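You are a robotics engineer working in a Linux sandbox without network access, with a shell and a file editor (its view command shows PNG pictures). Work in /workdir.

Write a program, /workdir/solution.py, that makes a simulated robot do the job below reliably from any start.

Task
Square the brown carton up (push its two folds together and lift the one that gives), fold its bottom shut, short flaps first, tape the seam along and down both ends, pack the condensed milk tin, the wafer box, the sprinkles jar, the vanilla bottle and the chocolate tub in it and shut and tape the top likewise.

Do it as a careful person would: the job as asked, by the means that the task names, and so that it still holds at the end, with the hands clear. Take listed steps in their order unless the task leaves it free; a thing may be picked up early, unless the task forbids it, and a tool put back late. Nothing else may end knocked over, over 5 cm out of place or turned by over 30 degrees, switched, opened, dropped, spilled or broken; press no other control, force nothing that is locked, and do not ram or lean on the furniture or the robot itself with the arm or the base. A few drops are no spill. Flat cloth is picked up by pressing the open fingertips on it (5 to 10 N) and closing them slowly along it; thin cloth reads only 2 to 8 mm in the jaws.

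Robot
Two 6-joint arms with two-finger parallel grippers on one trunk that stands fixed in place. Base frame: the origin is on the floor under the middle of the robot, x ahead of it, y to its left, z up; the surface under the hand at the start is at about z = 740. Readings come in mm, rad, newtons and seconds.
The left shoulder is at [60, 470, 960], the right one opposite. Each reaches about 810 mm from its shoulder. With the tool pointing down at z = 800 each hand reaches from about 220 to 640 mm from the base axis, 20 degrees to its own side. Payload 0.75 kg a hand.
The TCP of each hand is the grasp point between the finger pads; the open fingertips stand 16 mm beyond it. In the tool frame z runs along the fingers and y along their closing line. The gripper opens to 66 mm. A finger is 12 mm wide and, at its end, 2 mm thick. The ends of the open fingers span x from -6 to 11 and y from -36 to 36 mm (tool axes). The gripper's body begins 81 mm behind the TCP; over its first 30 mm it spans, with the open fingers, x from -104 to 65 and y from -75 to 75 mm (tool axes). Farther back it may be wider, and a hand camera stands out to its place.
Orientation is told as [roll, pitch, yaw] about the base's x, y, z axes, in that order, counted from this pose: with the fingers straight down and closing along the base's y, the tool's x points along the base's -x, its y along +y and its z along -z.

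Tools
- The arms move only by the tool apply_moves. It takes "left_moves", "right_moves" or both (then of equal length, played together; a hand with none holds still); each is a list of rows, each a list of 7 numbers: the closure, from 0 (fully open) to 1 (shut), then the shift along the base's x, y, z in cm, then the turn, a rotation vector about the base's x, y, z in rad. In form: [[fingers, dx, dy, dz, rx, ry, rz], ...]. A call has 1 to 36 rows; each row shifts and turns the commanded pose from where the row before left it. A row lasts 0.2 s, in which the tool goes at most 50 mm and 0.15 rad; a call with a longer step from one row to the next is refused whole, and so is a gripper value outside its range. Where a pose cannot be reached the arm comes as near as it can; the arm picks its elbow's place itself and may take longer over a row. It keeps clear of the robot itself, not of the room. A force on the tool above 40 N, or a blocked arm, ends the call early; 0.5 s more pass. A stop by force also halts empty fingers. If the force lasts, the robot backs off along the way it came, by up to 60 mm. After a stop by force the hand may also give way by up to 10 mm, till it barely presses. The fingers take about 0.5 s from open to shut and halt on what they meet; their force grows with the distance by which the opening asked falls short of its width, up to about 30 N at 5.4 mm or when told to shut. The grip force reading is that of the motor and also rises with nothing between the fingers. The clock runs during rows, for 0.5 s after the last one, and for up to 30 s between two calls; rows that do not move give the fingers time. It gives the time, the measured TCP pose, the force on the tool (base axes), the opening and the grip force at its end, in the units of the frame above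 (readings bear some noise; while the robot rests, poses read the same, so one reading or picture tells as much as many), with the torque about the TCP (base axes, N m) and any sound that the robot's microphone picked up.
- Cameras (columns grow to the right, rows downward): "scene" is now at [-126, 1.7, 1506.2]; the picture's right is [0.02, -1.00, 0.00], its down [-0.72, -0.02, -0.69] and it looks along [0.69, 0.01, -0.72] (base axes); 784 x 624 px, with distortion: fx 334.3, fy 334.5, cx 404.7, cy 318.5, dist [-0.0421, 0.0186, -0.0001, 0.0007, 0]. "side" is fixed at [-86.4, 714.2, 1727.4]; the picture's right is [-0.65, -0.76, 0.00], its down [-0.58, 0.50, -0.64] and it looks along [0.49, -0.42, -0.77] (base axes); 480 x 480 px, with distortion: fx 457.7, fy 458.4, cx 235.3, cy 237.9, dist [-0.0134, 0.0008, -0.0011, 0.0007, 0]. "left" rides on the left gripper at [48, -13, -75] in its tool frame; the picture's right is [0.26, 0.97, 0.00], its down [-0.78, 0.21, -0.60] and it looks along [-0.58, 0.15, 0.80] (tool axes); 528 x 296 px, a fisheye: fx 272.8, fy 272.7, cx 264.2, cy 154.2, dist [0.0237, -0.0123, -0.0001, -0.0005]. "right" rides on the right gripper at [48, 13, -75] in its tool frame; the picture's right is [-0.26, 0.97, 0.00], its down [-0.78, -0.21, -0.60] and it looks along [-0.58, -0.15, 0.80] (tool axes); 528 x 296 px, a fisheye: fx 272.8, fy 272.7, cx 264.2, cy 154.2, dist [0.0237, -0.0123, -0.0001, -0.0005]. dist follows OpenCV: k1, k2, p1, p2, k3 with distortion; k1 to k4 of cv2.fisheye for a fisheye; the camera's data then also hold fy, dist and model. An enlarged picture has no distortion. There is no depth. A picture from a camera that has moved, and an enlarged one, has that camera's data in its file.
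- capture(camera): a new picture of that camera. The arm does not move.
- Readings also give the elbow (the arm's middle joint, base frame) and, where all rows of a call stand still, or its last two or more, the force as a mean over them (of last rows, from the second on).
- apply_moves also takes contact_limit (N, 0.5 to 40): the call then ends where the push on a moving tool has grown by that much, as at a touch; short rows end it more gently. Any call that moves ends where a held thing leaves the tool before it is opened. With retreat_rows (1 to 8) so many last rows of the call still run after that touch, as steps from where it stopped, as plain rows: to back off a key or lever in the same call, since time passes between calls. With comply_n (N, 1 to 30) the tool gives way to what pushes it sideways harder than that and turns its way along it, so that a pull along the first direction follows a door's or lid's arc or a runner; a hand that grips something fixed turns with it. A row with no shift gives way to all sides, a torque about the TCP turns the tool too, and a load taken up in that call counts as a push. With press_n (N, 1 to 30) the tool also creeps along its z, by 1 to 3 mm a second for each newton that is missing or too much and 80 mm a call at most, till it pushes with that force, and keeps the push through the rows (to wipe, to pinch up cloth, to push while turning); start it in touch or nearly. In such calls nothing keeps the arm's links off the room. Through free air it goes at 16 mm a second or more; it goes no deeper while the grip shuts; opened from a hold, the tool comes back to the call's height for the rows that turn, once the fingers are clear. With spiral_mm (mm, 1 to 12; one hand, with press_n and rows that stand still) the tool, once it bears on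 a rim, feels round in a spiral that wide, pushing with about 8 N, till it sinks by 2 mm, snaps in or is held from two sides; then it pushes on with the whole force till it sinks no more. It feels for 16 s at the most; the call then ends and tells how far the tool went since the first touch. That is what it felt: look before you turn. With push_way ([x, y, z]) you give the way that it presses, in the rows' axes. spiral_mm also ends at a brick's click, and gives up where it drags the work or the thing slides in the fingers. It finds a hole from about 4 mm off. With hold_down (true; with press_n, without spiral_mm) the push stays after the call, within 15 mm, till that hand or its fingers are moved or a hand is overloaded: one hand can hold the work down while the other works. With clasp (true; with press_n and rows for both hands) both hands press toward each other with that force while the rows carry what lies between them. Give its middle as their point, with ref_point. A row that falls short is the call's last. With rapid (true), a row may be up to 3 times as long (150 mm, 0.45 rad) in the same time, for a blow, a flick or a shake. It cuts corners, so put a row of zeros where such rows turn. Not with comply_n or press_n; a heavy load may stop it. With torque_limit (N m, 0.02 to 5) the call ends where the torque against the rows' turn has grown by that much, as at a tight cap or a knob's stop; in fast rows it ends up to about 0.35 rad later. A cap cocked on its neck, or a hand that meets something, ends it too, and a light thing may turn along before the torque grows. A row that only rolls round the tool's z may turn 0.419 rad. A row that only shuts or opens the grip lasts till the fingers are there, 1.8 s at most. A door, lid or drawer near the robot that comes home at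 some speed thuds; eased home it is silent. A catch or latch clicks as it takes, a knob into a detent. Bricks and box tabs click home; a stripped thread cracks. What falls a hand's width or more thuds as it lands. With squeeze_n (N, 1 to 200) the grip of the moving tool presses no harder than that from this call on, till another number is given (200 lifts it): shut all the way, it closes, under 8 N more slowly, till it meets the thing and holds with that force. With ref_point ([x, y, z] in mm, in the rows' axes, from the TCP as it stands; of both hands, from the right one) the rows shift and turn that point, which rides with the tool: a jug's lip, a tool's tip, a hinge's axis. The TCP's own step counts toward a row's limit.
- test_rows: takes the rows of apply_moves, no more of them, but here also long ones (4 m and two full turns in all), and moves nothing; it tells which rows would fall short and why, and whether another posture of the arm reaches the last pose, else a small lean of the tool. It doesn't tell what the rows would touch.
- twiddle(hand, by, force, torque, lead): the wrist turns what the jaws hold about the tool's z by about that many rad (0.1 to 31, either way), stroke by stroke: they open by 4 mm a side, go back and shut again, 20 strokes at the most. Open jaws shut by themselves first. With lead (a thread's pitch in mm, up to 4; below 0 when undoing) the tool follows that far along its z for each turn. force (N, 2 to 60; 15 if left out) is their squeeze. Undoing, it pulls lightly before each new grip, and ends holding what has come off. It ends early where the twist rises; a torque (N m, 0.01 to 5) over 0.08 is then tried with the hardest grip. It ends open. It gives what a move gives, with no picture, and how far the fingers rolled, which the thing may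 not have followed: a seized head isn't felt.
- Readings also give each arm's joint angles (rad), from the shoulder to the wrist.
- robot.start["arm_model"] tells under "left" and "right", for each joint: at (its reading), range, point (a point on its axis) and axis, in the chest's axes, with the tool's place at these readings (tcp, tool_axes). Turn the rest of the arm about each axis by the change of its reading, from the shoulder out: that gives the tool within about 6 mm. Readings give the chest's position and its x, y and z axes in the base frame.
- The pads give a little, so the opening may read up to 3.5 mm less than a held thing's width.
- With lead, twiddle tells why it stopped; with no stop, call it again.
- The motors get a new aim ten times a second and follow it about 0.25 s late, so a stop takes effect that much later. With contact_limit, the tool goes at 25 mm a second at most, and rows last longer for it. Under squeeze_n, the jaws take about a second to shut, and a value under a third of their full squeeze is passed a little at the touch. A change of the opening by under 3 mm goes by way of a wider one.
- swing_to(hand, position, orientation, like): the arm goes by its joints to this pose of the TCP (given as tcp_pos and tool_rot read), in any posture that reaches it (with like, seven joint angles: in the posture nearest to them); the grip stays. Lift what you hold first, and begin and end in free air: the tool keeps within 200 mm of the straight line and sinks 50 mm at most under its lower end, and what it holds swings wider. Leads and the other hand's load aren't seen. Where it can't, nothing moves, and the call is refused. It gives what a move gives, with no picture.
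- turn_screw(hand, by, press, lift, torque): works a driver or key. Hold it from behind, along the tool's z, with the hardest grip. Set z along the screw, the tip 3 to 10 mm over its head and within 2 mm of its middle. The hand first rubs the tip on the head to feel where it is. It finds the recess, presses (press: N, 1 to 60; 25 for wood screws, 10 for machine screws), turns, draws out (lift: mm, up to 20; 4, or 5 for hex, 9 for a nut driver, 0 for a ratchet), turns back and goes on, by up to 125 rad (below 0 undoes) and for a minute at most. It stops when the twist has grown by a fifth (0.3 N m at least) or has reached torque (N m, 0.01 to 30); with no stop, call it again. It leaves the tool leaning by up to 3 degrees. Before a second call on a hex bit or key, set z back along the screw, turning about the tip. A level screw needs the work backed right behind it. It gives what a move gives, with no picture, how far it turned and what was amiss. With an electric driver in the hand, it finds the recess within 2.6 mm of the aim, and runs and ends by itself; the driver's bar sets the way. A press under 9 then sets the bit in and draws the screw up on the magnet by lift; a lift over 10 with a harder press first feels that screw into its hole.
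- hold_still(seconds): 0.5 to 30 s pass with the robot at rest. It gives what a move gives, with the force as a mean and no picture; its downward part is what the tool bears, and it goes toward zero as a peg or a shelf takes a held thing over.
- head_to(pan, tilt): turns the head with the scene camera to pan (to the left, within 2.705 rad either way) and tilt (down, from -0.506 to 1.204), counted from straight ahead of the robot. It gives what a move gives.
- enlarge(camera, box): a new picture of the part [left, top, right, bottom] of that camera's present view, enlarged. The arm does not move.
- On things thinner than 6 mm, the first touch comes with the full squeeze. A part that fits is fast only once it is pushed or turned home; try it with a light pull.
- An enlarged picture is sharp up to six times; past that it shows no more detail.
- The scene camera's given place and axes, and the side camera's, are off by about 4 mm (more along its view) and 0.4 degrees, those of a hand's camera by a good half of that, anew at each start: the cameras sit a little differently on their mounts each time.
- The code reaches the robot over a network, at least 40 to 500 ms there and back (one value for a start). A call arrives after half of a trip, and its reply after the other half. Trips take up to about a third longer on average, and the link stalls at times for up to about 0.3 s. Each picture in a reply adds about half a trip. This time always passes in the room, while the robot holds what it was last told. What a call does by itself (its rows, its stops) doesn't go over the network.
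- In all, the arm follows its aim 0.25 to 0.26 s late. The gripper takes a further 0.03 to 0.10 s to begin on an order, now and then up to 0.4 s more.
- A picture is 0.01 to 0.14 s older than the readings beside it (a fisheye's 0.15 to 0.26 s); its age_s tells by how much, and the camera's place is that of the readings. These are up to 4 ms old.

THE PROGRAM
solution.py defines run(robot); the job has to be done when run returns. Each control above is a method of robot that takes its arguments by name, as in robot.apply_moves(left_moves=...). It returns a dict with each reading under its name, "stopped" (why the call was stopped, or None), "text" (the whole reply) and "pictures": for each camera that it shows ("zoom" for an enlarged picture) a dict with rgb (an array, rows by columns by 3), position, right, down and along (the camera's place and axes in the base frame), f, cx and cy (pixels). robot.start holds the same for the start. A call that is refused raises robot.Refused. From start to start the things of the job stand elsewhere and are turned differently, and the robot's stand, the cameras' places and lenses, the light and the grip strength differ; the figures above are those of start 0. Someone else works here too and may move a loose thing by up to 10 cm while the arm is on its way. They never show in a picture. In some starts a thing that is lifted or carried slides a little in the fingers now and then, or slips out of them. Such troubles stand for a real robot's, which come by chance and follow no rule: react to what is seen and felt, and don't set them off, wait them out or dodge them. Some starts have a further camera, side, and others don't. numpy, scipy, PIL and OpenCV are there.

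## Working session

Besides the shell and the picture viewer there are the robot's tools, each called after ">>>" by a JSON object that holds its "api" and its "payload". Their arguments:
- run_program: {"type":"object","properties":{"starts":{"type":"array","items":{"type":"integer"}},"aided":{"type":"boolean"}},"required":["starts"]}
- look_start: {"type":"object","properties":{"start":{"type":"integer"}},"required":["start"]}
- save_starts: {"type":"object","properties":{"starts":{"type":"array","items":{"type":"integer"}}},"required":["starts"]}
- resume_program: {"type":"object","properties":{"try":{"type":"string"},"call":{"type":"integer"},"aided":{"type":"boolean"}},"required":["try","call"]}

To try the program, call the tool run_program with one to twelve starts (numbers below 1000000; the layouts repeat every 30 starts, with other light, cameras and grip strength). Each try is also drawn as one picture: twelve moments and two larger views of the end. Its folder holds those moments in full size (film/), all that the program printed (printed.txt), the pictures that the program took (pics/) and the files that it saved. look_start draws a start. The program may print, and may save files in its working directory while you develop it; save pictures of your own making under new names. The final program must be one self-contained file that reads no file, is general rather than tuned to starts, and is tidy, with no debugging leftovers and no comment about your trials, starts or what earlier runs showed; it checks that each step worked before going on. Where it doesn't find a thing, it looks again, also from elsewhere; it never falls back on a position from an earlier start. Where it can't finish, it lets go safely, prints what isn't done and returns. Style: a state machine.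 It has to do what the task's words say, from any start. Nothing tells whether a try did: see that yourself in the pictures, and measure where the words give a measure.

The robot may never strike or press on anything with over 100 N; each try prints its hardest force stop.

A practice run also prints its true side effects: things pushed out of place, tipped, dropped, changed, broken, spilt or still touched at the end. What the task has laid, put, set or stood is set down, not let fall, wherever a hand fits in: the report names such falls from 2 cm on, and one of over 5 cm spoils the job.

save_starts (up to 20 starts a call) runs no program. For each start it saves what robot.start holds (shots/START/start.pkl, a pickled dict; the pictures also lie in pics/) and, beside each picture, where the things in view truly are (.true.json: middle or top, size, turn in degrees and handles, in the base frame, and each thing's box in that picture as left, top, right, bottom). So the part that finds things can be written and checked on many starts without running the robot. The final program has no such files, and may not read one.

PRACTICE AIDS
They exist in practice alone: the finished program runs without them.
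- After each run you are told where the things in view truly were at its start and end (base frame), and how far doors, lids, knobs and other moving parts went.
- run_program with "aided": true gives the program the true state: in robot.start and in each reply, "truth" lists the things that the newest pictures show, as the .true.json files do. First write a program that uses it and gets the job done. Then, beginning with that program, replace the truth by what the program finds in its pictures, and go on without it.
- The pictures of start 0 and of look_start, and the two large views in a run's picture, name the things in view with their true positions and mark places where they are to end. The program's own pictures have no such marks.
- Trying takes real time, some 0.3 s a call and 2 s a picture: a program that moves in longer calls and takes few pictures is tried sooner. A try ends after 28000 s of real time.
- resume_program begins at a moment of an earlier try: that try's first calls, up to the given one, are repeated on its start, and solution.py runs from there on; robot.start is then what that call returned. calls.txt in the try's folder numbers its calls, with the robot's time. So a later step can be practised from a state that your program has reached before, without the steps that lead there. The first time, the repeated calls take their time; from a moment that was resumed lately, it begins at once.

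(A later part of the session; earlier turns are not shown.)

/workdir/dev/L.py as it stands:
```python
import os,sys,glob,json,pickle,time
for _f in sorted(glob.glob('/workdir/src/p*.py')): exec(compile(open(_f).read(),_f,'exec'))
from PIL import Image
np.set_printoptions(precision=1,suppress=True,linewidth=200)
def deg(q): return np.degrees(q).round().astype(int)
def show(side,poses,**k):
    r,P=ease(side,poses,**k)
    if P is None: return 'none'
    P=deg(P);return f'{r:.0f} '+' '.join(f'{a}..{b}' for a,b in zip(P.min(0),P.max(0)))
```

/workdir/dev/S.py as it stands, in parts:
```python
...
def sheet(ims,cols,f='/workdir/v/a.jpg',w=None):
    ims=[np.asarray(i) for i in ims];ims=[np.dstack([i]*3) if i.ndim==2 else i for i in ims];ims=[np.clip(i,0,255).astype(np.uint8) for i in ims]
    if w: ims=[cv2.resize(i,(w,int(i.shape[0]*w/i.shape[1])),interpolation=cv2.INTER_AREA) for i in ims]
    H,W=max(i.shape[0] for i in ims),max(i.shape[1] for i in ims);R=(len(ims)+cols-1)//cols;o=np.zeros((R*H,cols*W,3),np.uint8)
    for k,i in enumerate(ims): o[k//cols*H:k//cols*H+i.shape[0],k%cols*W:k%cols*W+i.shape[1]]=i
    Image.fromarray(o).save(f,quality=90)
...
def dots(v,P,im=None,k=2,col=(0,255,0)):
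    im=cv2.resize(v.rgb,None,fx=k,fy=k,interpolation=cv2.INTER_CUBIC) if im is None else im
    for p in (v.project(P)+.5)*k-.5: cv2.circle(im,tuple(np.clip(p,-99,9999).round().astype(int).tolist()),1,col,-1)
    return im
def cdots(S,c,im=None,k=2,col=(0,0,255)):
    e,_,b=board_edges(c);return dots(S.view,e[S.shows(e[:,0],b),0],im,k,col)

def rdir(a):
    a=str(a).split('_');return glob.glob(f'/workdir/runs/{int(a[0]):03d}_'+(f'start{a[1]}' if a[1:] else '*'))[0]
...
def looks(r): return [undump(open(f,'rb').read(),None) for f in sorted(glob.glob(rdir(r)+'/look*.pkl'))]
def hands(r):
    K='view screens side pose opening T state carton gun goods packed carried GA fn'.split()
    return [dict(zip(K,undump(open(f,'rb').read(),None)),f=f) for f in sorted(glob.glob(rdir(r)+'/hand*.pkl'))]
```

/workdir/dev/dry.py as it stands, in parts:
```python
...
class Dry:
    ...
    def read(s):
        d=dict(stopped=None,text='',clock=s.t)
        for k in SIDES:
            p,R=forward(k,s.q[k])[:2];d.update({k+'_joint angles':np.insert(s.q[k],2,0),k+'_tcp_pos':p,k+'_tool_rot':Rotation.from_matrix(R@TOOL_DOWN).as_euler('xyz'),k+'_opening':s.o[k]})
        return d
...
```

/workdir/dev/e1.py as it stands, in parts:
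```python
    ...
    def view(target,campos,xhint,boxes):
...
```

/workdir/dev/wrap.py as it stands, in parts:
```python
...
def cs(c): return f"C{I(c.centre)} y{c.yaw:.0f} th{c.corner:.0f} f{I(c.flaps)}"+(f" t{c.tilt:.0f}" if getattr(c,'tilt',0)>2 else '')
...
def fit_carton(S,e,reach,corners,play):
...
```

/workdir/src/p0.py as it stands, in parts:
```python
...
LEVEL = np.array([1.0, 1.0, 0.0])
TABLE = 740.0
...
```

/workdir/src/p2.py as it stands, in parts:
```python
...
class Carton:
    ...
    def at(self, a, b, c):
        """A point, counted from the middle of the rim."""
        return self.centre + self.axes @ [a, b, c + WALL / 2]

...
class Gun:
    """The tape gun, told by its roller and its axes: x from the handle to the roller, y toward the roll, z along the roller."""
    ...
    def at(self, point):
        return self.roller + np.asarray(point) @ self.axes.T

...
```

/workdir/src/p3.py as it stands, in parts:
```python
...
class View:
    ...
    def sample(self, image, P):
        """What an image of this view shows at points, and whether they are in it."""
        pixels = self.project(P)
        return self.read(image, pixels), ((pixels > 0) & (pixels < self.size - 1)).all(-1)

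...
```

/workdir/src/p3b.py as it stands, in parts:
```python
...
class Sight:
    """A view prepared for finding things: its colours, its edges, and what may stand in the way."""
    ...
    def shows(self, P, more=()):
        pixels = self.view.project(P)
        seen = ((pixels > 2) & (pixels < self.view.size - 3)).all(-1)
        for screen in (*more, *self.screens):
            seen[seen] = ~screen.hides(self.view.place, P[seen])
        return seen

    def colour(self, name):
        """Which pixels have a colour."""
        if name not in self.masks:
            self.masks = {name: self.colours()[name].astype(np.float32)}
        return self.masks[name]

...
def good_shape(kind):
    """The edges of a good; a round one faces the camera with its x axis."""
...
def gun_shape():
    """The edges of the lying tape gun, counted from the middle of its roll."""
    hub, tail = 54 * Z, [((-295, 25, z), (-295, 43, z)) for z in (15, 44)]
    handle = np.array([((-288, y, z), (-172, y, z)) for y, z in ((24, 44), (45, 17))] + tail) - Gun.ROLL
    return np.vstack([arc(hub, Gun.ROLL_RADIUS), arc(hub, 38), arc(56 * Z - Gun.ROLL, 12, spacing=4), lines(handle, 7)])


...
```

>>> {"api": "run_program", "payload": {"starts": [0,1,2,13,15,21,29], "aided": true}}

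```text
start 0: the program ran to its end; ended at 539 s after 265 calls; force stops 0; side effects: none; picture: runs/068_start0/film.png
truly, at the start (base frame, mm): brown carton middle [493.0, -44.0, 742.0], turned -94.0 degrees; condensed milk tin middle [359.0, 205.0, 773.0], turned -3.0 degrees; brown carton inside top [444.0, -40.0, 818.0], turned -94.0 degrees; wafer box middle [442.0, 154.0, 780.0], turned 74.0 degrees; sprinkles jar middle [618.0, 144.0, 777.0], turned -4.0 degrees; vanilla bottle middle [548.0, 143.0, 781.0], turned 172.0 degrees; chocolate tub middle [643.0, 233.0, 767.0], turned 63.0 degrees; brown carton left bottom flap middle [405.0, -12.0, 748.0], turned to 0.0 degrees (shut 90.0, open 0.0); brown carton front bottom flap middle [399.0, -37.0, 742.0], turned to 0.0 degrees (shut 90.0, open 0.0); brown carton back bottom flap middle [388.0, -186.0, 751.0], turned to 0.0 degrees (shut 90.0, open 0.0); brown carton left wall middle [495.0, -19.0, 748.0], turned to 2.0 degrees (shut 90.0, open 0.0); brown carton back wall middle [481.0, -193.0, 751.0], turned to 178.0 degrees (shut 90.0, open 0.0); brown carton left top flap middle [585.0, -26.0, 748.0], turned to 0.0 degrees (shut 90.0, open 0.0); brown carton front top flap middle [587.0, -51.0, 742.0], turned to 0.0 degrees (shut 90.0, open 0.0); brown carton back top flap middle [575.0, -201.0, 751.0], turned to 0.0 degrees (shut 90.0, open 0.0); yellow pudding basin middle [465.0, 510.0, 776.0], turned -90.0 degrees
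truly, at the end (base frame, mm): brown carton middle [348.0, -216.0, 871.0], turned -48.0 degrees; condensed milk tin middle [359.0, 205.0, 773.0], turned -3.0 degrees; brown carton inside top [405.0, -164.0, 921.0], turned -48.0 degrees; wafer box middle [271.0, 109.0, 780.0], turned 69.0 degrees; sprinkles jar middle [618.0, 144.0, 777.0], turned -4.0 degrees; vanilla bottle middle [548.0, 143.0, 781.0], turned 172.0 degrees; chocolate tub middle [643.0, 233.0, 767.0], turned 63.0 degrees; brown carton right bottom flap middle [451.0, -213.0, 923.0], turned to 90.0 degrees (shut 90.0, open 0.0); brown carton left bottom flap middle [363.0, -121.0, 923.0], turned to 90.0 degrees (shut 90.0, open 0.0); brown carton right wall middle [476.0, -242.0, 871.0], turned to 87.4 degrees (shut 90.0, open 0.0); brown carton left wall middle [339.0, -92.0, 871.0], turned to 87.4 degrees (shut 90.0, open 0.0); brown carton front bottom flap middle [376.0, -190.0, 927.0], turned to 90.3 degrees (shut 90.0, open 0.0); brown carton back bottom flap middle [438.0, -143.0, 927.0], turned to 90.3 degrees (shut 90.0, open 0.0); brown carton back wall middle [466.0, -118.0, 871.0], turned to 92.6 degrees (shut 90.0, open 0.0); brown carton right top flap middle [476.0, -242.0, 782.0], turned to 0.2 degrees (shut 90.0, open 0.0); brown carton left top flap middle [339.0, -91.0, 782.0], turned to -0.5 degrees (shut 90.0, open 0.0)
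truly, parts that move: brown carton left bottom flap turns from 90 (shut) to 0 (open) degrees: 0 at the start, 0 to 93.2 on the way, 90 at the end; brown carton front bottom flap turns from 90 (shut) to 0 (open) degrees: 0 at the start, -3.9 to 90.3 on the way, 90.3 at the end; brown carton back bottom flap turns from 90 (shut) to 0 (open) degrees: 0 at the start, -10.2 to 90.4 on the way, 90.3 at the end; brown carton left wall turns from 90 (shut) to 0 (open) degrees: 2 at the start, 2 to 93.8 on the way, 87.4 at the end; brown carton back wall turns from 90 (shut) to 0 (open) degrees: 178 at the start, 86.2 to 178 on the way, 92.6 at the end; brown carton left top flap turns from 90 (shut) to 0 (open) degrees: 0 at the start, -0.5 to 0 on the way, -0.5 at the end; brown carton front top flap turns from 90 (shut) to 0 (open) degrees: 0 at the start, -1 to 1.4 on the way, 1.1 at the end; brown carton back top flap turns from 90 (shut) to 0 (open) degrees: 0 at the start, -0.6 to 5.1 on the way, 0.4 at the end

start 1: the program ran to its end; ended at 540 s after 263 calls; force stops 0; side effects: none; picture: runs/068_start1/film.png
truly, at the start (base frame, mm): brown carton middle [422.0, -45.0, 742.0], turned -80.0 degrees; condensed milk tin middle [437.0, 136.0, 773.0], turned -3.0 degrees; brown carton inside top [373.0, -54.0, 818.0], turned -80.0 degrees; wafer box middle [653.0, 193.0, 780.0], turned -96.0 degrees; sprinkles jar middle [348.0, 119.0, 777.0], turned 158.0 degrees; vanilla bottle middle [570.0, 190.0, 781.0], turned 19.0 degrees; chocolate tub middle [590.0, 112.0, 767.0], turned -88.0 degrees; brown carton left bottom flap middle [329.0, -37.0, 748.0], turned to 0.0 degrees (shut 90.0, open 0.0); brown carton front bottom flap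 middle [330.0, -62.0, 742.0], turned to 0.0 degrees (shut 90.0, open 0.0); brown carton back bottom flap middle [356.0, -209.0, 751.0], turned to 0.0 degrees (shut 90.0, open 0.0); brown carton left wall middle [417.0, -20.0, 748.0], turned to 2.0 degrees (shut 90.0, open 0.0); brown carton back wall middle [449.0, -193.0, 751.0], turned to 178.0 degrees (shut 90.0, open 0.0); brown carton right bottom flap middle [365.0, -233.0, 744.0], turned to -0.0 degrees (shut 90.0, open 0.0); brown carton right wall middle [453.0, -218.0, 744.0], turned to 2.0 degrees (shut 90.0, open 0.0); brown carton left top flap middle [506.0, -4.0, 748.0], turned to 0.0 degrees (shut 90.0, open 0.0); brown carton front top flap middle [514.0, -28.0, 742.0], turned to 0.0 degrees (shut 90.0, open 0.0)
truly, at the end (base frame, mm): brown carton middle [356.0, -219.0, 871.0], turned -47.0 degrees; condensed milk tin middle [453.0, 180.0, 773.0], turned -3.0 degrees; brown carton inside top [412.0, -167.0, 921.0], turned -47.0 degrees; wafer box middle [653.0, 193.0, 780.0], turned -96.0 degrees; sprinkles jar middle [345.0, 187.0, 777.0], turned 158.0 degrees; vanilla bottle middle [570.0, 190.0, 781.0], turned 19.0 degrees; chocolate tub middle [590.0, 112.0, 767.0], turned -88.0 degrees; brown carton right bottom flap middle [459.0, -215.0, 923.0], turned to 90.0 degrees (shut 90.0, open 0.0); brown carton left bottom flap middle [370.0, -124.0, 923.0], turned to 90.0 degrees (shut 90.0, open 0.0); brown carton right wall middle [484.0, -244.0, 871.0], turned to 87.4 degrees (shut 90.0, open 0.0); brown carton left wall middle [345.0, -95.0, 871.0], turned to 87.4 degrees (shut 90.0, open 0.0); brown carton front bottom flap middle [384.0, -193.0, 927.0], turned to 90.3 degrees (shut 90.0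, open 0.0); brown carton back bottom flap middle [445.0, -146.0, 927.0], turned to 90.3 degrees (shut 90.0, open 0.0); brown carton back wall middle [473.0, -120.0, 871.0], turned to 92.6 degrees (shut 90.0, open 0.0); brown carton right top flap middle [483.0, -244.0, 782.0], turned to 0.3 degrees (shut 90.0, open 0.0); brown carton left top flap middle [344.0, -94.0, 782.0], turned to -1.0 degrees (shut 90.0, open 0.0)
truly, parts that move: brown carton left bottom flap turns from 90 (shut) to 0 (open) degrees: 0 at the start, 0 to 97.6 on the way, 90 at the end; brown carton front bottom flap turns from 90 (shut) to 0 (open) degrees: 0 at the start, -3.7 to 90.3 on the way, 90.3 at the end; brown carton back bottom flap turns from 90 (shut) to 0 (open) degrees: 0 at the start, -9.9 to 90.4 on the way, 90.3 at the end; brown carton left wall turns from 90 (shut) to 0 (open) degrees: 2 at the start, 2 to 93.5 on the way, 87.4 at the end; brown carton back wall turns from 90 (shut) to 0 (open) degrees: 178 at the start, 86.5 to 178 on the way, 92.6 at the end; brown carton right bottom flap turns from 90 (shut) to 0 (open) degrees: -0 at the start, -0.4 to 93.7 on the way, 90 at the end; brown carton right wall turns from 90 (shut) to 0 (open) degrees: 2 at the start, 2 to 93.5 on the way, 87.4 at the end; brown carton left top flap turns from 90 (shut) to 0 (open) degrees: 0 at the start, -1.2 to 0 on the way, -1 at the end

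start 2: the program ran to its end; ended at 674 s after 360 calls; force stops 0; side effects: none; picture: runs/068_start2/film.png
truly, at the start (base frame, mm): condensed milk tin middle [355.0, 120.0, 773.0], turned 112.0 degrees; brown carton inside top [338.0, -53.0, 818.0], turned -119.0 degrees; wafer box middle [512.0, 211.0, 780.0], turned 154.0 degrees; sprinkles jar middle [463.0, 132.0, 777.0], turned -156.0 degrees; vanilla bottle middle [530.0, 5.0, 781.0], turned 55.0 degrees; chocolate tub middle [623.0, 128.0, 767.0], turned 0.0 degrees; coil spring middle [373.0, 226.0, 762.0], turned -90.0 degrees; lock knob middle [427.0, 226.0, 761.0], turned -90.0 degrees; crank paddle middle [410.0, 306.0, 800.0], turned 0.0 degrees; avocado wedge middle [282.0, 256.0, 756.0], turned -84.0 degrees; brown carton left bottom flap middle [314.0, -12.0, 748.0], turned to 0.0 degrees (shut 90.0, open 0.0); brown carton back wall middle [309.0, -208.0, 751.0], turned to 178.0 degrees (shut 90.0, open 0.0); brown carton back bottom flap middle [227.0, -163.0, 751.0], turned to 0.0 degrees (shut 90.0, open 0.0); brown carton right wall middle [297.0, -231.0, 744.0], turned to 2.0 degrees (shut 90.0, open 0.0); oak peg board middle [400.0, 278.0, 757.0], turned -90.0 degrees; blue tasting dish middle [282.0, 285.0, 744.0], turned -90.0 degrees
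truly, at the end (base frame, mm): brown carton middle [381.0, -77.0, 742.0], turned -119.0 degrees; condensed milk tin middle [355.0, 120.0, 773.0], turned 112.0 degrees; brown carton inside top [338.0, -53.0, 818.0], turned -119.0 degrees; wafer box middle [512.0, 211.0, 780.0], turned 154.0 degrees; sprinkles jar middle [463.0, 132.0, 777.0], turned -156.0 degrees; vanilla bottle middle [530.0, 5.0, 781.0], turned 55.0 degrees; chocolate tub middle [623.0, 128.0, 767.0], turned 0.0 degrees; brown carton left top flap middle [472.0, -98.0, 748.0], turned to 0.0 degrees (shut 90.0, open 0.0); brown carton left wall middle [393.0, -55.0, 748.0], turned to 2.0 degrees (shut 90.0, open 0.0); brown carton front top flap middle [463.0, -122.0, 742.0], turned to 0.0 degrees (shut 90.0, open 0.0); brown carton left bottom flap middle [314.0, -12.0, 748.0], turned to 0.0 degrees (shut 90.0, open 0.0); brown carton front bottom flap middle [299.0, -32.0, 742.0], turned to 0.0 degrees (shut 90.0, open 0.0); lock knob middle [427.0, 226.0, 761.0], turned -90.0 degrees; coil spring middle [373.0, 226.0, 762.0], turned -90.0 degrees; carton leaflet middle [717.0, -175.0, 873.0], turned -93.0 degrees; oak peg board middle [400.0, 278.0, 757.0], turned -90.0 degrees
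truly, parts that move: brown carton left bottom flap turns from 90 (shut) to 0 (open) degrees: 0 at the start, 0 to 0 on the way, 0 at the end; brown carton back wall turns from 90 (shut) to 0 (open) degrees: 178 at the start, 178 to 178 on the way, 178 at the end; brown carton back bottom flap turns from 90 (shut) to 0 (open) degrees: 0 at the start, 0 to 0 on the way, 0 at the end; brown carton right wall turns from 90 (shut) to 0 (open) degrees: 2 at the start, 2 to 2 on the way, 2 at the end; brown carton back top flap turns from 90 (shut) to 0 (open) degrees: 0 at the start, 0 to 0 on the way, 0 at the end; brown carton right bottom flap turns from 90 (shut) to 0 (open) degrees: -0 at the start, -0 to -0 on the way, -0 at the end; brown carton left wall turns from 90 (shut) to 0 (open) degrees: 2 at the start, 2 to 2 on the way, 2 at the end; brown carton right top flap turns from 90 (shut) to 0 (open) degrees: -0 at the start, -0 to -0 on the way, -0 at the end

start 13: the program ran to its end; ended at 553 s after 272 calls; force stops 0; side effects: none; picture: runs/068_start13/film.png
truly, at the start (base frame, mm): brown carton middle [475.0, -46.0, 742.0], turned -77.0 degrees; condensed milk tin middle [343.0, 208.0, 773.0], turned 87.0 degrees; brown carton inside top [426.0, -57.0, 818.0], turned -77.0 degrees; wafer box middle [644.0, 111.0, 780.0], turned -169.0 degrees; sprinkles jar middle [451.0, 177.0, 777.0], turned -43.0 degrees; vanilla bottle middle [360.0, 104.0, 781.0], turned -21.0 degrees; chocolate tub middle [547.0, 205.0, 767.0], turned -168.0 degrees; brown carton left bottom flap middle [381.0, -41.0, 748.0], turned to 0.0 degrees (shut 90.0, open 0.0); brown carton front bottom flap middle [383.0, -67.0, 742.0], turned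 to 0.0 degrees (shut 90.0, open 0.0); brown carton back bottom flap middle [416.0, -213.0, 751.0], turned to 0.0 degrees (shut 90.0, open 0.0); brown carton left wall middle [469.0, -21.0, 748.0], turned to 2.0 degrees (shut 90.0, open 0.0); brown carton right bottom flap middle [426.0, -236.0, 744.0], turned to -0.0 degrees (shut 90.0, open 0.0); brown carton back wall middle [508.0, -192.0, 751.0], turned to 178.0 degrees (shut 90.0, open 0.0); brown carton left top flap middle [557.0, -2.0, 748.0], turned to 0.0 degrees (shut 90.0, open 0.0); brown carton front top flap middle [566.0, -25.0, 742.0], turned to 0.0 degrees (shut 90.0, open 0.0); brown carton back top flap middle [599.0, -171.0, 751.0], turned to 0.0 degrees (shut 90.0, open 0.0)
truly, at the end (base frame, mm): brown carton middle [350.0, -195.0, 871.0], turned -47.0 degrees; condensed milk tin middle [343.0, 208.0, 773.0], turned 87.0 degrees; brown carton inside top [406.0, -142.0, 921.0], turned -47.0 degrees; wafer box middle [644.0, 111.0, 780.0], turned -169.0 degrees; sprinkles jar middle [451.0, 177.0, 777.0], turned -43.0 degrees; vanilla bottle middle [271.0, 125.0, 781.0], turned -21.0 degrees; chocolate tub middle [547.0, 205.0, 767.0], turned -168.0 degrees; brown carton right bottom flap middle [453.0, -190.0, 923.0], turned to 90.0 degrees (shut 90.0, open 0.0); brown carton left bottom flap middle [364.0, -99.0, 923.0], turned to 90.0 degrees (shut 90.0, open 0.0); brown carton right wall middle [478.0, -219.0, 871.0], turned to 87.4 degrees (shut 90.0, open 0.0); brown carton left wall middle [339.0, -70.0, 871.0], turned to 87.4 degrees (shut 90.0, open 0.0); brown carton back bottom flap middle [439.0, -121.0, 927.0], turned to 90.3 degrees (shut 90.0, open 0.0); brown carton front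 bottom flap middle [378.0, -169.0, 927.0], turned to 90.3 degrees (shut 90.0, open 0.0); brown carton back wall middle [467.0, -94.0, 871.0], turned to 92.6 degrees (shut 90.0, open 0.0); brown carton right top flap middle [478.0, -219.0, 782.0], turned to 0.2 degrees (shut 90.0, open 0.0); brown carton left top flap middle [338.0, -70.0, 782.0], turned to -0.6 degrees (shut 90.0, open 0.0)
truly, parts that move: brown carton left bottom flap turns from 90 (shut) to 0 (open) degrees: 0 at the start, 0 to 94.4 on the way, 90 at the end; brown carton front bottom flap turns from 90 (shut) to 0 (open) degrees: 0 at the start, -3.9 to 90.3 on the way, 90.3 at the end; brown carton back bottom flap turns from 90 (shut) to 0 (open) degrees: 0 at the start, -10.4 to 90.3 on the way, 90.3 at the end; brown carton left wall turns from 90 (shut) to 0 (open) degrees: 2 at the start, 2 to 94.2 on the way, 87.4 at the end; brown carton right bottom flap turns from 90 (shut) to 0 (open) degrees: -0 at the start, -0.1 to 92.3 on the way, 90 at the end; brown carton back wall turns from 90 (shut) to 0 (open) degrees: 178 at the start, 85.8 to 178 on the way, 92.6 at the end; brown carton left top flap turns from 90 (shut) to 0 (open) degrees: 0 at the start, -0.7 to 0 on the way, -0.6 at the end; brown carton front top flap turns from 90 (shut) to 0 (open) degrees: 0 at the start, -0.5 to 2.1 on the way, 2.1 at the end

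start 15: the program ran to its end; ended at 620 s after 366 calls; force stops 0; side effects: none; picture: runs/068_start15/film.png
truly, at the start (base frame, mm): brown carton middle [389.0, -147.0, 742.0], turned -89.0 degrees; condensed milk tin middle [464.0, 3.0, 773.0], turned 177.0 degrees; brown carton inside top [339.0, -147.0, 818.0], turned -89.0 degrees; wafer box middle [468.0, 92.0, 780.0], turned 89.0 degrees; sprinkles jar middle [312.0, 128.0, 777.0], turned 81.0 degrees; vanilla bottle middle [383.0, 61.0, 781.0], turned 45.0 degrees; chocolate tub middle [532.0, 10.0, 767.0], turned -4.0 degrees; brown carton left wall middle [388.0, -121.0, 748.0], turned to 2.0 degrees (shut 90.0, open 0.0); coil spring middle [423.0, 176.0, 762.0], turned -90.0 degrees; brown carton left bottom flap middle [298.0, -123.0, 748.0], turned to 0.0 degrees (shut 90.0, open 0.0); brown carton front bottom flap middle [295.0, -148.0, 742.0], turned to 0.0 degrees (shut 90.0, open 0.0); brown carton back wall middle [391.0, -296.0, 751.0], turned to 178.0 degrees (shut 90.0, open 0.0); avocado wedge middle [332.0, 206.0, 756.0], turned -84.0 degrees; brown carton back bottom flap middle [297.0, -298.0, 751.0], turned to 0.0 degrees (shut 90.0, open 0.0); brown carton left top flap middle [478.0, -120.0, 748.0], turned to 0.0 degrees (shut 90.0, open 0.0); lock knob middle [477.0, 176.0, 761.0], turned -90.0 degrees
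truly, at the end (base frame, mm): brown carton middle [389.0, -147.0, 742.0], turned -89.0 degrees; condensed milk tin middle [274.0, 72.0, 773.0], turned 157.0 degrees; brown carton inside top [339.0, -147.0, 818.0], turned -89.0 degrees; wafer box middle [468.0, 92.0, 780.0], turned 89.0 degrees; sprinkles jar middle [312.0, 128.0, 777.0], turned 81.0 degrees; vanilla bottle middle [383.0, 61.0, 781.0], turned 45.0 degrees; chocolate tub middle [532.0, 10.0, 767.0], turned -4.0 degrees; coil spring middle [423.0, 176.0, 762.0], turned -90.0 degrees; lock knob middle [477.0, 176.0, 761.0], turned -90.0 degrees; avocado wedge middle [332.0, 206.0, 756.0], turned -84.0 degrees; brown carton left wall middle [388.0, -121.0, 748.0], turned to 2.0 degrees (shut 90.0, open 0.0); oak peg board middle [450.0, 228.0, 757.0], turned -90.0 degrees; blue tasting dish middle [332.0, 235.0, 744.0], turned -90.0 degrees; crank paddle middle [460.0, 256.0, 800.0], turned 0.0 degrees; brown carton left top flap middle [478.0, -120.0, 748.0], turned to 0.0 degrees (shut 90.0, open 0.0); brown carton left bottom flap middle [298.0, -123.0, 748.0], turned to 0.0 degrees (shut 90.0, open 0.0)
truly, parts that move: brown carton left wall turns from 90 (shut) to 0 (open) degrees: 2 at the start, 2 to 2 on the way, 2 at the end; brown carton left bottom flap turns from 90 (shut) to 0 (open) degrees: 0 at the start, 0 to 0 on the way, 0 at the end; brown carton front bottom flap turns from 90 (shut) to 0 (open) degrees: 0 at the start, 0 to 0 on the way, 0 at the end; brown carton back wall turns from 90 (shut) to 0 (open) degrees: 178 at the start, 178 to 178 on the way, 178 at the end; brown carton back bottom flap turns from 90 (shut) to 0 (open) degrees: 0 at the start, 0 to 0 on the way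, 0 at the end; brown carton left top flap turns from 90 (shut) to 0 (open) degrees: 0 at the start, 0 to 0 on the way, 0 at the end; brown carton front top flap turns from 90 (shut) to 0 (open) degrees: 0 at the start, 0 to 0 on the way, 0 at the end; brown carton right wall turns from 90 (shut) to 0 (open) degrees: 2 at the start, 2 to 2 on the way, 2 at the end

start 21: the program ran to its end; ended at 471 s after 211 calls; force stops 0; side effects: none; picture: runs/068_start21/film.png
truly, at the start (base frame, mm): brown carton middle [423.0, -122.0, 742.0], turned -86.0 degrees; condensed milk tin middle [477.0, 153.0, 773.0], turned -90.0 degrees; brown carton inside top [373.0, -125.0, 818.0], turned -86.0 degrees; wafer box middle [461.0, 61.0, 780.0], turned 92.0 degrees; sprinkles jar middle [373.0, 154.0, 777.0], turned 175.0 degrees; vanilla bottle middle [226.0, 118.0, 781.0], turned -165.0 degrees; chocolate tub middle [595.0, 195.0, 767.0], turned -138.0 degrees; coil spring middle [373.0, 226.0, 762.0], turned -90.0 degrees; lock knob middle [427.0, 226.0, 761.0], turned -90.0 degrees; crank paddle middle [410.0, 306.0, 800.0], turned 0.0 degrees; oak peg board middle [400.0, 278.0, 757.0], turned -90.0 degrees; avocado wedge middle [282.0, 256.0, 756.0], turned -84.0 degrees; blue tasting dish middle [282.0, 285.0, 744.0], turned -90.0 degrees; avocado cube middle [282.0, 314.0, 756.0], turned -96.0 degrees; sieve disc middle [530.0, 310.0, 793.0], turned -90.0 degrees; brown carton left bottom flap middle [331.0, -103.0, 748.0], turned to 0.0 degrees (shut 90.0, open 0.0)
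truly, at the end (base frame, mm): brown carton middle [348.0, -226.0, 871.0], turned -47.0 degrees; condensed milk tin middle [477.0, 153.0, 773.0], turned -90.0 degrees; brown carton inside top [404.0, -174.0, 921.0], turned -47.0 degrees; wafer box middle [301.0, 123.0, 780.0], turned 68.0 degrees; sprinkles jar middle [373.0, 154.0, 777.0], turned 175.0 degrees; vanilla bottle middle [226.0, 118.0, 781.0], turned -165.0 degrees; chocolate tub middle [595.0, 195.0, 767.0], turned -138.0 degrees; brown carton right bottom flap middle [451.0, -222.0, 923.0], turned to 90.0 degrees (shut 90.0, open 0.0); brown carton left bottom flap middle [362.0, -130.0, 923.0], turned to 90.0 degrees (shut 90.0, open 0.0); brown carton right wall middle [475.0, -251.0, 871.0], turned to 87.4 degrees (shut 90.0, open 0.0); brown carton left wall middle [338.0, -101.0, 871.0], turned to 87.4 degrees (shut 90.0, open 0.0); brown carton back bottom flap middle [437.0, -153.0, 927.0], turned to 90.3 degrees (shut 90.0, open 0.0); brown carton front bottom flap middle [376.0, -200.0, 927.0], turned to 90.2 degrees (shut 90.0, open 0.0); brown carton back wall middle [465.0, -127.0, 871.0], turned to 92.6 degrees (shut 90.0, open 0.0); brown carton right top flap middle [475.0, -251.0, 782.0], turned to 0.2 degrees (shut 90.0, open 0.0); brown carton left top flap middle [337.0, -101.0, 782.0], turned to -0.6 degrees (shut 90.0, open 0.0)
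truly, parts that move: brown carton left bottom flap turns from 90 (shut) to 0 (open) degrees: 0 at the start, 0 to 94.5 on the way, 90 at the end; brown carton front bottom flap turns from 90 (shut) to 0 (open) degrees: 0 at the start, -3.7 to 90.3 on the way, 90.2 at the end; brown carton back bottom flap turns from 90 (shut) to 0 (open) degrees: 0 at the start, -10.3 to 90.4 on the way, 90.3 at the end; brown carton left wall turns from 90 (shut) to 0 (open) degrees: 2 at the start, 2 to 93.3 on the way, 87.4 at the end; brown carton back wall turns from 90 (shut) to 0 (open) degrees: 178 at the start, 86.7 to 178 on the way, 92.6 at the end; brown carton left top flap turns from 90 (shut) to 0 (open) degrees: 0 at the start, -0.7 to 0 on the way, -0.6 at the end; brown carton front top flap turns from 90 (shut) to 0 (open) degrees: 0 at the start, -0.6 to 2.1 on the way, 2.1 at the end; brown carton back top flap turns from 90 (shut) to 0 (open) degrees: 0 at the start, -0.9 to 5.9 on the way, -0.5 at the end

start 29: the program ran to its end; ended at 733 s after 360 calls; force stops 0; side effects: none; picture: runs/068_start29/film.png
truly, at the start (base frame, mm): brown carton middle [363.0, -129.0, 742.0], turned -72.0 degrees; condensed milk tin middle [319.0, 149.0, 773.0], turned -17.0 degrees; brown carton inside top [316.0, -144.0, 818.0], turned -72.0 degrees; wafer box middle [651.0, 114.0, 780.0], turned 141.0 degrees; sprinkles jar middle [385.0, 46.0, 777.0], turned 156.0 degrees; vanilla bottle middle [535.0, -24.0, 781.0], turned 106.0 degrees; chocolate tub middle [463.0, 153.0, 767.0], turned 158.0 degrees; coil spring middle [373.0, 226.0, 762.0], turned -90.0 degrees; lock knob middle [427.0, 226.0, 761.0], turned -90.0 degrees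; brown carton left top flap middle [441.0, -78.0, 748.0], turned to 0.0 degrees (shut 90.0, open 0.0); brown carton left wall middle [356.0, -105.0, 748.0], turned to 2.0 degrees (shut 90.0, open 0.0); avocado wedge middle [282.0, 256.0, 756.0], turned -84.0 degrees; crank paddle middle [410.0, 306.0, 800.0], turned 0.0 degrees; brown carton front top flap middle [453.0, -101.0, 742.0], turned to 0.0 degrees (shut 90.0, open 0.0); brown carton left bottom flap middle [270.0, -133.0, 748.0], turned to 0.0 degrees (shut 90.0, open 0.0); oak peg board middle [400.0, 278.0, 757.0], turned -90.0 degrees
truly, at the end (base frame, mm): brown carton middle [363.0, -129.0, 742.0], turned -72.0 degrees; condensed milk tin middle [319.0, 149.0, 773.0], turned -17.0 degrees; brown carton inside top [316.0, -144.0, 818.0], turned -72.0 degrees; wafer box middle [651.0, 114.0, 780.0], turned 141.0 degrees; sprinkles jar middle [385.0, 46.0, 777.0], turned 156.0 degrees; vanilla bottle middle [535.0, -24.0, 781.0], turned 106.0 degrees; chocolate tub middle [463.0, 153.0, 767.0], turned 158.0 degrees; brown carton left top flap middle [441.0, -78.0, 748.0], turned to 0.0 degrees (shut 90.0, open 0.0); brown carton front top flap middle [453.0, -101.0, 742.0], turned to 0.0 degrees (shut 90.0, open 0.0); brown carton left wall middle [356.0, -105.0, 748.0], turned to 2.0 degrees (shut 90.0, open 0.0); brown carton back top flap middle [498.0, -244.0, 751.0], turned to 0.0 degrees (shut 90.0, open 0.0); carton leaflet middle [695.0, -201.0, 873.0], turned -89.0 degrees; brown carton back wall middle [409.0, -272.0, 751.0], turned to 178.0 degrees (shut 90.0, open 0.0); brown carton left bottom flap middle [270.0, -133.0, 748.0], turned to 0.0 degrees (shut 90.0, open 0.0); lock knob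 middle [427.0, 226.0, 761.0], turned -90.0 degrees; brown carton front bottom flap middle [274.0, -158.0, 742.0], turned to 0.0 degrees (shut 90.0, open 0.0)
truly, parts that move: brown carton left top flap turns from 90 (shut) to 0 (open) degrees: 0 at the start, 0 to 0 on the way, 0 at the end; brown carton left wall turns from 90 (shut) to 0 (open) degrees: 2 at the start, 2 to 2 on the way, 2 at the end; brown carton front top flap turns from 90 (shut) to 0 (open) degrees: 0 at the start, 0 to 0 on the way, 0 at the end; brown carton left bottom flap turns from 90 (shut) to 0 (open) degrees: 0 at the start, 0 to 0 on the way, 0 at the end; brown carton front bottom flap turns from 90 (shut) to 0 (open) degrees: 0 at the start, 0 to 0 on the way, 0 at the end; brown carton back bottom flap turns from 90 (shut) to 0 (open) degrees: 0 at the start, 0 to 0 on the way, 0 at the end; brown carton back top flap turns from 90 (shut) to 0 (open) degrees: 0 at the start, 0 to 0 on the way, 0 at the end; brown carton back wall turns from 90 (shut) to 0 (open) degrees: 178 at the start, 178 to 178 on the way, 178 at the end
```

```bash
cd /workdir; dev/pr 68 'TROUBLE|FAIL|look|at_hand|hold|tape seen|packed|finish|anywhere|Error' 0 2 15 29| cut -c1-170; dev/pr 68 'TROUBLE|FAIL|hold|tape seen' 1 13 21 | cut -c1-100 | awk '/==/{n=0} n++<5'
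```

```text
== 0
 hold 0.45 [-0.9 -1.4 -9.3] 41 r0 r216 tape t314 C[404 -162 871] y-48 th87 f[90 90 90 90] gun@[1 -1 0]
 hold 0.46 [ 2.4 -0.9 -13.9] 40 r0 r221 tape t403 C[407 -167 871] y-48 th87 f[90 90 90 90] gun@[4 0 -3]
 TROUBLE take_gun the tape gun is not where it was
 look25 0.29 [2 0 0 0] [0 0 -23 -110] !
 look26 0.29 [2 0 0 0] [0 0 -23 -110] !
 look27 0.29 [2 0 0 0] [0 0 -23 -110] !
 look28 0.29 [2 0 0 0] [0 0 -23 -110] !
 look29 0.30 [2 0 0 0] [0 0 -23 -110] !
== 2
 at_hand 0 None [-1 0 0]
 TROUBLE make_room the vanilla bottle is not where it was
 anywhere 0.29 [528.6 3.4 781. ] 0.19 [ 351. -443. 757.]
 at_hand 1 None [0 0 0]
 TROUBLE make_room the vanilla bottle is not where it was
 anywhere 0.31 [528.3 3.4 781. ] 0.18 [ 351. -443. 757.]
 at_hand 2 None [0 0 0]
 TROUBLE make_room the vanilla bottle is not where it was
 anywhere 0.29 [528.3 3.4 781. ] 0.19 [ 351. -443. 757.]
 at_hand 3 None [0 0 0]
 TROUBLE make_room the vanilla bottle is not where it was
 anywhere 0.29 [528.3 3.4 781. ] 0.18 [ 351.5 -442.5 757. ]
 at_hand 4 None [0 0 0]
FAIL make_room ~~~~~~~~~~~~~~~^^^^^^^^^^^^^^^^^^^^^^^^^^^^^^^^^^^^^
== 15
 at_hand 1 None [0 -1 0]
 TROUBLE make_room the vanilla bottle is not where it was
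 anywhere 0.22 [385.7 65.4 781. ] 0.12 [252. 24.5 757. ]
 at_hand 2 None [0 -1 0]
 TROUBLE make_room the vanilla bottle is not where it was
 anywhere 0.22 [385.7 65.4 781. ] 0.12 [252. 25. 757.]
 at_hand 3 None [0 -1 0]
 TROUBLE make_room the vanilla bottle is not where it was
 anywhere 0.22 [385.4 65.3 781. ] 0.12 [252. 25.5 757. ]
 at_hand 4 None [0 -1 0]
 TROUBLE make_room the vanilla bottle is not where it was
 anywhere 0.22 [385.7 65.4 781. ] 0.12 [252. 24.5 757. ]
 at_hand 5 None [0 -1 0]
FAIL make_room ~~~~~~~~~~~~~~~^^^^^^^^^^^^^^^^^^^^^^^^^^^^^^^^^^^^^
== 29
 look0 0.16 [-7 -436 0 0] [0 0 0 0] !
 at_hand 0 None [-1 2 0]
 TROUBLE make_room the vanilla bottle is not where it was
 look1 0.24 [-3 -518 3 0] [0 0 0 0] !
 anywhere 0.23 [531. -19. 781.] 0.20 [ 334. -405. 757.]
 look2 0.21 [-3 -518 3 0] [0 0 0 0] !
 at_hand 1 None [-1 2 0]
 TROUBLE make_room the vanilla bottle is not where it was
 look3 0.23 [-3 -518 3 0] [0 0 0 0] !
 anywhere 0.23 [531. -19. 781.] 0.23 [ 335. -406. 757.]
 look4 0.21 [-3 -518 3 0] [0 0 0 0] !
 at_hand 2 None [-1 2 0]
 TROUBLE make_room the vanilla bottle is not where it was
 look5 0.23 [-3 -518 3 0] [0 0 0 0] !
 anywhere 0.23 [531. -19. 781.] 0.20 [ 334. -405. 757.]
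 look6 0.21 [-3 -518 3 0] [0 0 0 0] !
 at_hand 3 None [-1 2 0]
 TROUBLE make_room the vanilla bottle is not where it was
 look7 0.23 [-3 -518 3 0] [0 0 0 0] !
 anywhere 0.22 [531. -19. 781.] 0.20 [ 335.5 -405.5 757. ]
 look8 0.20 [-3 -518 3 0] [0 0 0 0] !
 at_hand 4 None [-1 2 0]
FAIL make_room ~~~~~~~~~~~~~~~^^^^^^^^^^^^^^^^^^^^^^^^^^^^^^^^^^^^^
== 1
 hold 0.47 [ 1.1 -2.6 -6.8] 41 r0 r214 tape t315 C[411 -164 871] y-47 th87 f[90 90 90 90] gun@[2 0 0
 hold 0.45 [ 5.7 -2.2 -5.4] 42 r0 r219 tape t401 C[413 -170 871] y-47 th87 f[90 90 90 90] gun@[6 1 1
 TROUBLE take_gun the tape gun is not where it was gun[9 -1 0]t0
== 13
 TROUBLE tape stopped in row 1 (right hand): the held thing left the tool; the commanded pose is now
 hold 0.48 [ 0.8 -0.8 5.3] 45 r0 r217 tape t332 C[404 -139 871] y-46 th87 f[90 90 90 90] gun@[1 1 1]
 hold 0.48 [ 4.5 -0.3 -10. ] 42 r0 r222 tape t417 C[408 -145 871] y-47 th87 f[90 90 90 90] gun@[6 1 
 TROUBLE take_gun the tape gun is not where it was gun[8 0 0]t0
== 21
 hold 0.47 [-2.7 0.7 16.7] 49 r0 r213 tape t322 C[406 -177 871] y-47 th87 f[90 90 90 90] gun@[-1 1 5
 TROUBLE put_gun_back the right arm cannot take up its posture gun@[6 -3 4]
```

```bash
cd /workdir && dev/pr 68 '.' 0 | sed -n '12,40p' | cut -c1-150; dev/pr 68 'refused|FAIL' 21; grep -B3 -A6 'thing\|thud' runs/068_start13/log.txt | cut -c1-170 | head -20; grep again runs/068_start{2,15,29}/log.txt | grep bottle | head -8; ls runs/068_start0 | grep jpg
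```

```text
7 slide t173 C[438 -134 746] y-91 th2 f[0 0 0 0]
 z 3.6966228754546364 6.614494927243527
 D 350.5371396765205
 D 333.10796799497825
8 square t197 C[443 -128 786] y-94 th35 f[1 0 0 0]
9 stand t217 C[370 -93 871] y-47 th37 f[1 0 2 0]
10 fold_first_flap t233 C[395 -160 871] y-44 th83 f[47 0 1 -4]
11 fold_second_flap t244 C[402 -163 871] y-47 th86 f[47 62 -2 -1]
12 fold_short_flaps t255 C[401 -161 871] y-47 th87 f[92 94 -2 -3]
13 fold_long_flaps t274 C[403 -161 871] y-47 th87 f[89 89 52 46]
14 check_tape t274 C[403 -161 871] y-47 th87 f[89 89 52 46]
15 take_gun t291 gun@[-2 1 4]
 hold 0.45 [-0.9 -1.4 -9.3] 41 r0 r216 tape t314 C[404 -162 871] y-48 th87 f[90 90 90 90] gun@[1 -1 0]
 r0 r3 r4 r0 r2 r0snap17 tape_seam t351 C[404 -162 871] y-47 th87 f[90 90 90 90] gun@[3 -1 1]
18 put_gun_back t366 C[404 -162 871] y-48 th87 f[82 85 68 88]
19 check_tape t366 C[404 -162 871] y-48 th87 f[82 85 68 88]
20 take_gun t376 gun@[1 1 1]
 hold 0.46 [ 2.4 -0.9 -13.9] 40 r0 r221 tape t403 C[407 -167 871] y-48 th87 f[90 90 90 90] gun@[4 0 -3]
 r0 r3 r4 r0 r2 r0snap22 tape_seam t439 C[407 -167 871] y-48 th87 f[90 90 90 90] gun@[5 -1 -1]
23 put_gun_back t454 C[407 -167 871] y-48 th87 f[82 85 68 88]
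24 check_tape t454 C[407 -167 871] y-48 th87 f[82 85 68 88]
 TROUBLE take_gun the tape gun is not where it was
25 take_gun t457 
26 recover t474 C[408 -168 871] y-49 th87 f[-32 45 68 -20]
 look25 0.29 [2 0 0 0] [0 0 -23 -110] !
27 raise_flaps t498 C[407 -167 871] y-48 th87 f[90 90 90 90]
 look26 0.29 [2 0 0 0] [0 0 -23 -110] !
28 raise_flaps t508 C[407 -167 871] y-48 th87 f[90 90 90 90]
 look27 0.29 [2 0 0 0] [0 0 -23 -110] !
== 21
 refused it found no way there; nothing moved
runs/068_start2/log.txt:   again vanilla bottle 0.46 0.46
runs/068_start2/log.txt:   again vanilla bottle 0.00 0.02
runs/068_start2/log.txt:   again vanilla bottle 0.45 0.45
runs/068_start2/log.txt:   again vanilla bottle 0.00 0.04
runs/068_start2/log.txt:   again vanilla bottle 0.45 0.45
runs/068_start2/log.txt:   again vanilla bottle 0.00 0.05
runs/068_start2/log.txt:   again vanilla bottle 0.45 0.45
runs/068_start2/log.txt:   again vanilla bottle 0.00 0.02
a00_put_gun_back.jpg
a01_put_gun_back.jpg
a02_trouble.jpg
a03_raise_flaps.jpg
a04_raise_flaps.jpg
a05_raise_flaps.jpg
a06_raise_flaps.jpg
a07_raise_flaps.jpg
```

```bash
cd /workdir && cat > /tmp/t.py <<'E'
exec(open('/workdir/dev/S.py').read())
ims=[]
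for r in ('68_2','68_15','68_29'):
    h=hands(r)[1];g=h['goods']['vanilla bottle'];S=Sight(h['view'],h['screens'])
    ims.append(dots(h['view'],(good_shape(g.kind)[:,0])+g.centre*LEVEL+TABLE*Z,k=1))
    top=g.centre+41*Z;print(S.shows(top[None]),S.view.sample(S.tones,top[None])[0].round(2).tolist(),h['opening'])
    ims.append(S.colour('black')*255)
h=hands('68_0')[-1];g=h['gun'];print(h['fn']);ims.append(dots(h['view'],g.at(Gun.ROLL)-29*Z+gun_shape()[:,0]@g.axes.T,k=1))
L=[l for l in looks('68_0') if l[-1]=='put_gun_back'][0];S=Sight(*L[0][0]);r,c=fit_carton([S],*L[1:5]);print(r,cs(c));ims.append(cv2.resize(cdots(S,c,k=1),(400,296)))
sheet(ims,2)
E
python3 /tmp/t.py
```

```text
[ True] [[0.07000000029802322, 0.019999999552965164, 0.019999999552965164]] 56.0
[ True] [[-0.009999999776482582, 0.05000000074505806, 0.09000000357627869]] 56.0
[ True] [[-0.03999999910593033, -0.009999999776482582, 0.029999999329447746]] 56.1
take_gun
0.305937105659513 C[409 -163 872] y-47 th87 f[82 85 68 88]
```

View /workdir/v/a.jpg

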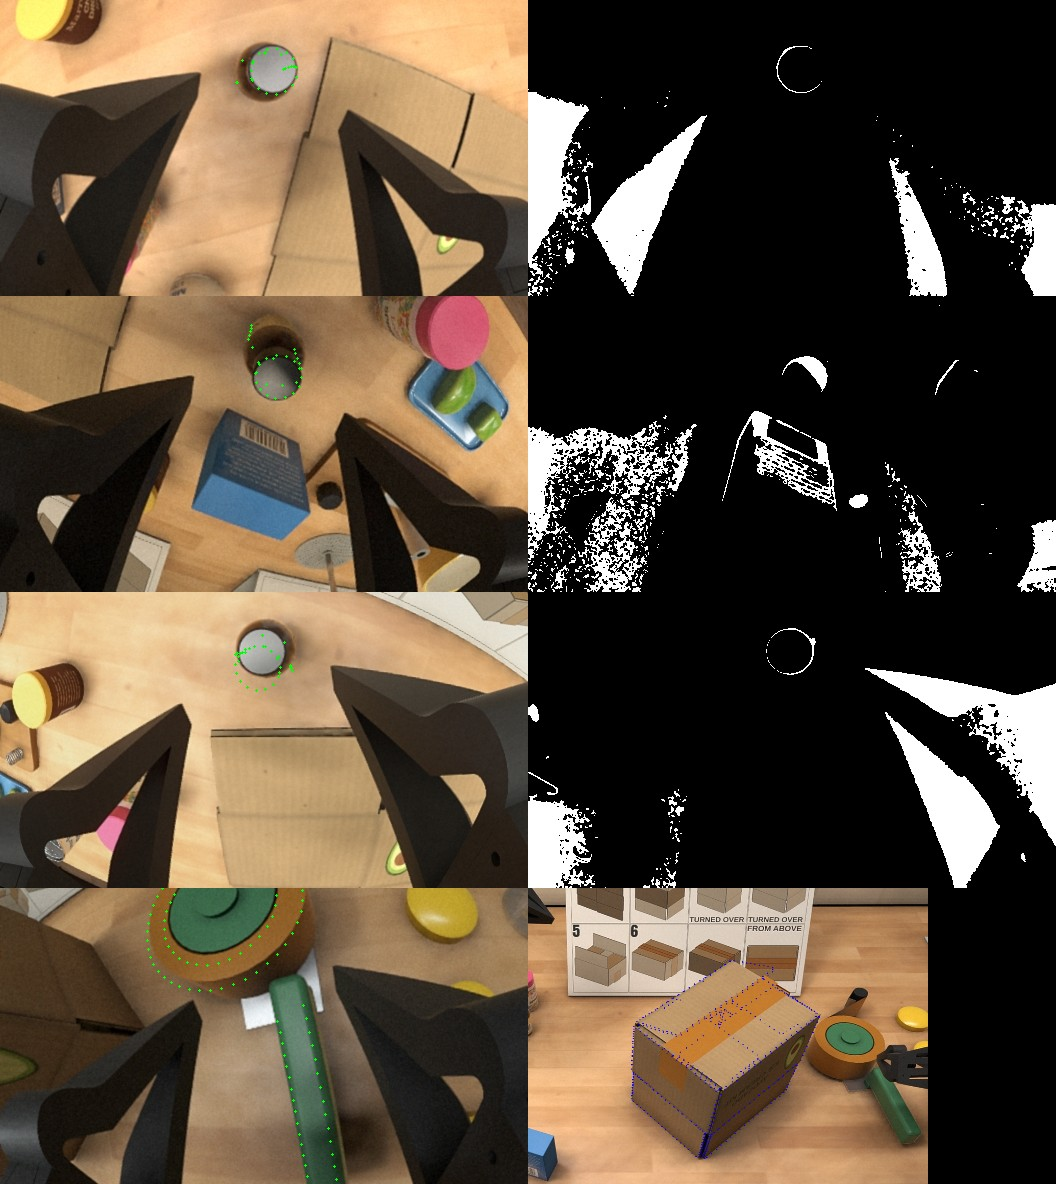

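```bash
cd /workdir && dev/pr 68 '.' 13 | sed -n '17,24p' | cut -c1-230;  grep -A9 'take_gun' runs/068_start13/log.txt | cut -c1-130 | head -16; dev/pr 68 '.' 29 | head -4; ls runs/068_start29/pics | sed -n 15,26p; cat > /tmp/t.py <<'E'
exec(open('/workdir/dev/S.py').read())
L=looks('68_29')[0];S=Sight(*L[0][0]);print(cs(L[1]));ims=[cdots(S,L[1],k=1)]
fs=sorted(glob.glob(rdir('68_29')+'/pics/*zoom*.[pj][np]g'))[:4]
ims+=[np.array(Image.open(f).convert('RGB')) for f in fs[1:]]
sheet(ims,2,w=560)
E
python3 /tmp/t.py
```

```text
11 check_tape t248 C[405 -136 871] y-46 th87 f[89 89 52 46]
12 take_gun t265 gun@[-8 -19 -66]
 TROUBLE tape stopped in row 1 (right hand): the held thing left the tool; the commanded pose is now the measured gun@[-8 -18 -67]
13 tape t266 C[405 -136 871] y-46 th87 f[89 90 52 45] gun@[-8 -18 -67]
14 recover t286 C[406 -138 871] y-47 th87 f[78 90 70 45]
15 check_tape t286 C[406 -138 871] y-47 th87 f[78 90 70 45]
16 take_gun t306 gun@[0 1 2]
 hold 0.48 [ 0.8 -0.8 5.3] 45 r0 r217 tape t332 C[404 -139 871] y-46 th87 f[90 90 90 90] gun@[1 1 1]
254 take_gun r:e[0 0 -1] o53 C[405 -136 871] y-46 th87 f[89 89 52 46]
256 take_gun r:e[0 0 -1] o53 C[405 -136 871] y-46 th87 f[89 90 52 45]
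260 take_gun r:e[1 -2 -1] o53 C[405 -136 871] y-46 th87 f[89 90 52 45]
262 take_gun r:e[1 -2 -2] o23 C[405 -136 871] y-46 th87 f[89 90 52 45]
265 take_gun r:e[-1 0 1] o0 C[405 -136 871] y-46 th87 f[89 90 52 45] gun@[-8 -19 -66]
266 tape l:e[119 104 9] o66 C[405 -136 871] y-46 th87 f[89 90 52 45] gun@[-8 -18 -67]
270 recover l:e[1 0 1] o66 C[405 -136 871] y-46 th87 f[88 89 52 45] gun@[-8 -17 -67]
271 recover r:e[1 0 1] o26 C[405 -136 871] y-46 th87 f[88 89 52 45] gun[-18 -12 0]t0
273 recover r:e[0 0 -2] o26 C[405 -136 871] y-46 th87 f[88 89 52 45] gun[-18 -12 0]t0
275 recover l:e[1 -2 0] o66 C[405 -136 871] y-46 th87 f[88 89 52 46] gun[-18 -12 0]t0
286 recover r:e[1 1 -1] o26 C[406 -137 871] y-47 th87 f[88 90 52 45]
295 take_gun r:e[0 -1 -2] o26 C[406 -138 871] y-47 th87 f[78 90 70 45]
298 take_gun r:e[1 1 -1] o53 C[405 -136 871] y-46 th87 f[78 89 70 45]
302 take_gun r:e[0 1 0] o53 C[405 -136 871] y-46 th87 f[78 90 70 45]
303 take_gun r:e[1 1 -1] o23 C[405 -136 871] y-46 th87 f[78 90 70 45]
306 take_gun r:e[-3 1 -3] o22 C[405 -136 871] y-46 th87 f[78 90 70 45] gun@[0 1 2]
== 29
 survey miss [4 4 2 2 0 10]
0 survey t86 C[360 -204 745] y-92 th2 f[0 0 0 0] tin[1 4 0]t0 box[-1 -4 0]t0 gun[0 -9 0]t0
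 look0 0.16 [-7 -436 0 0] [0 0 0 0] !
018_left.json
018_left.png
021_left.json
021_left.png
025_left.json
025_left.png
028_left.json
028_left.png
032_left.json
032_left.png
035_left.json
035_left.png
C[352 -576 746] y-90 th2 f[0 0 0 0]
```

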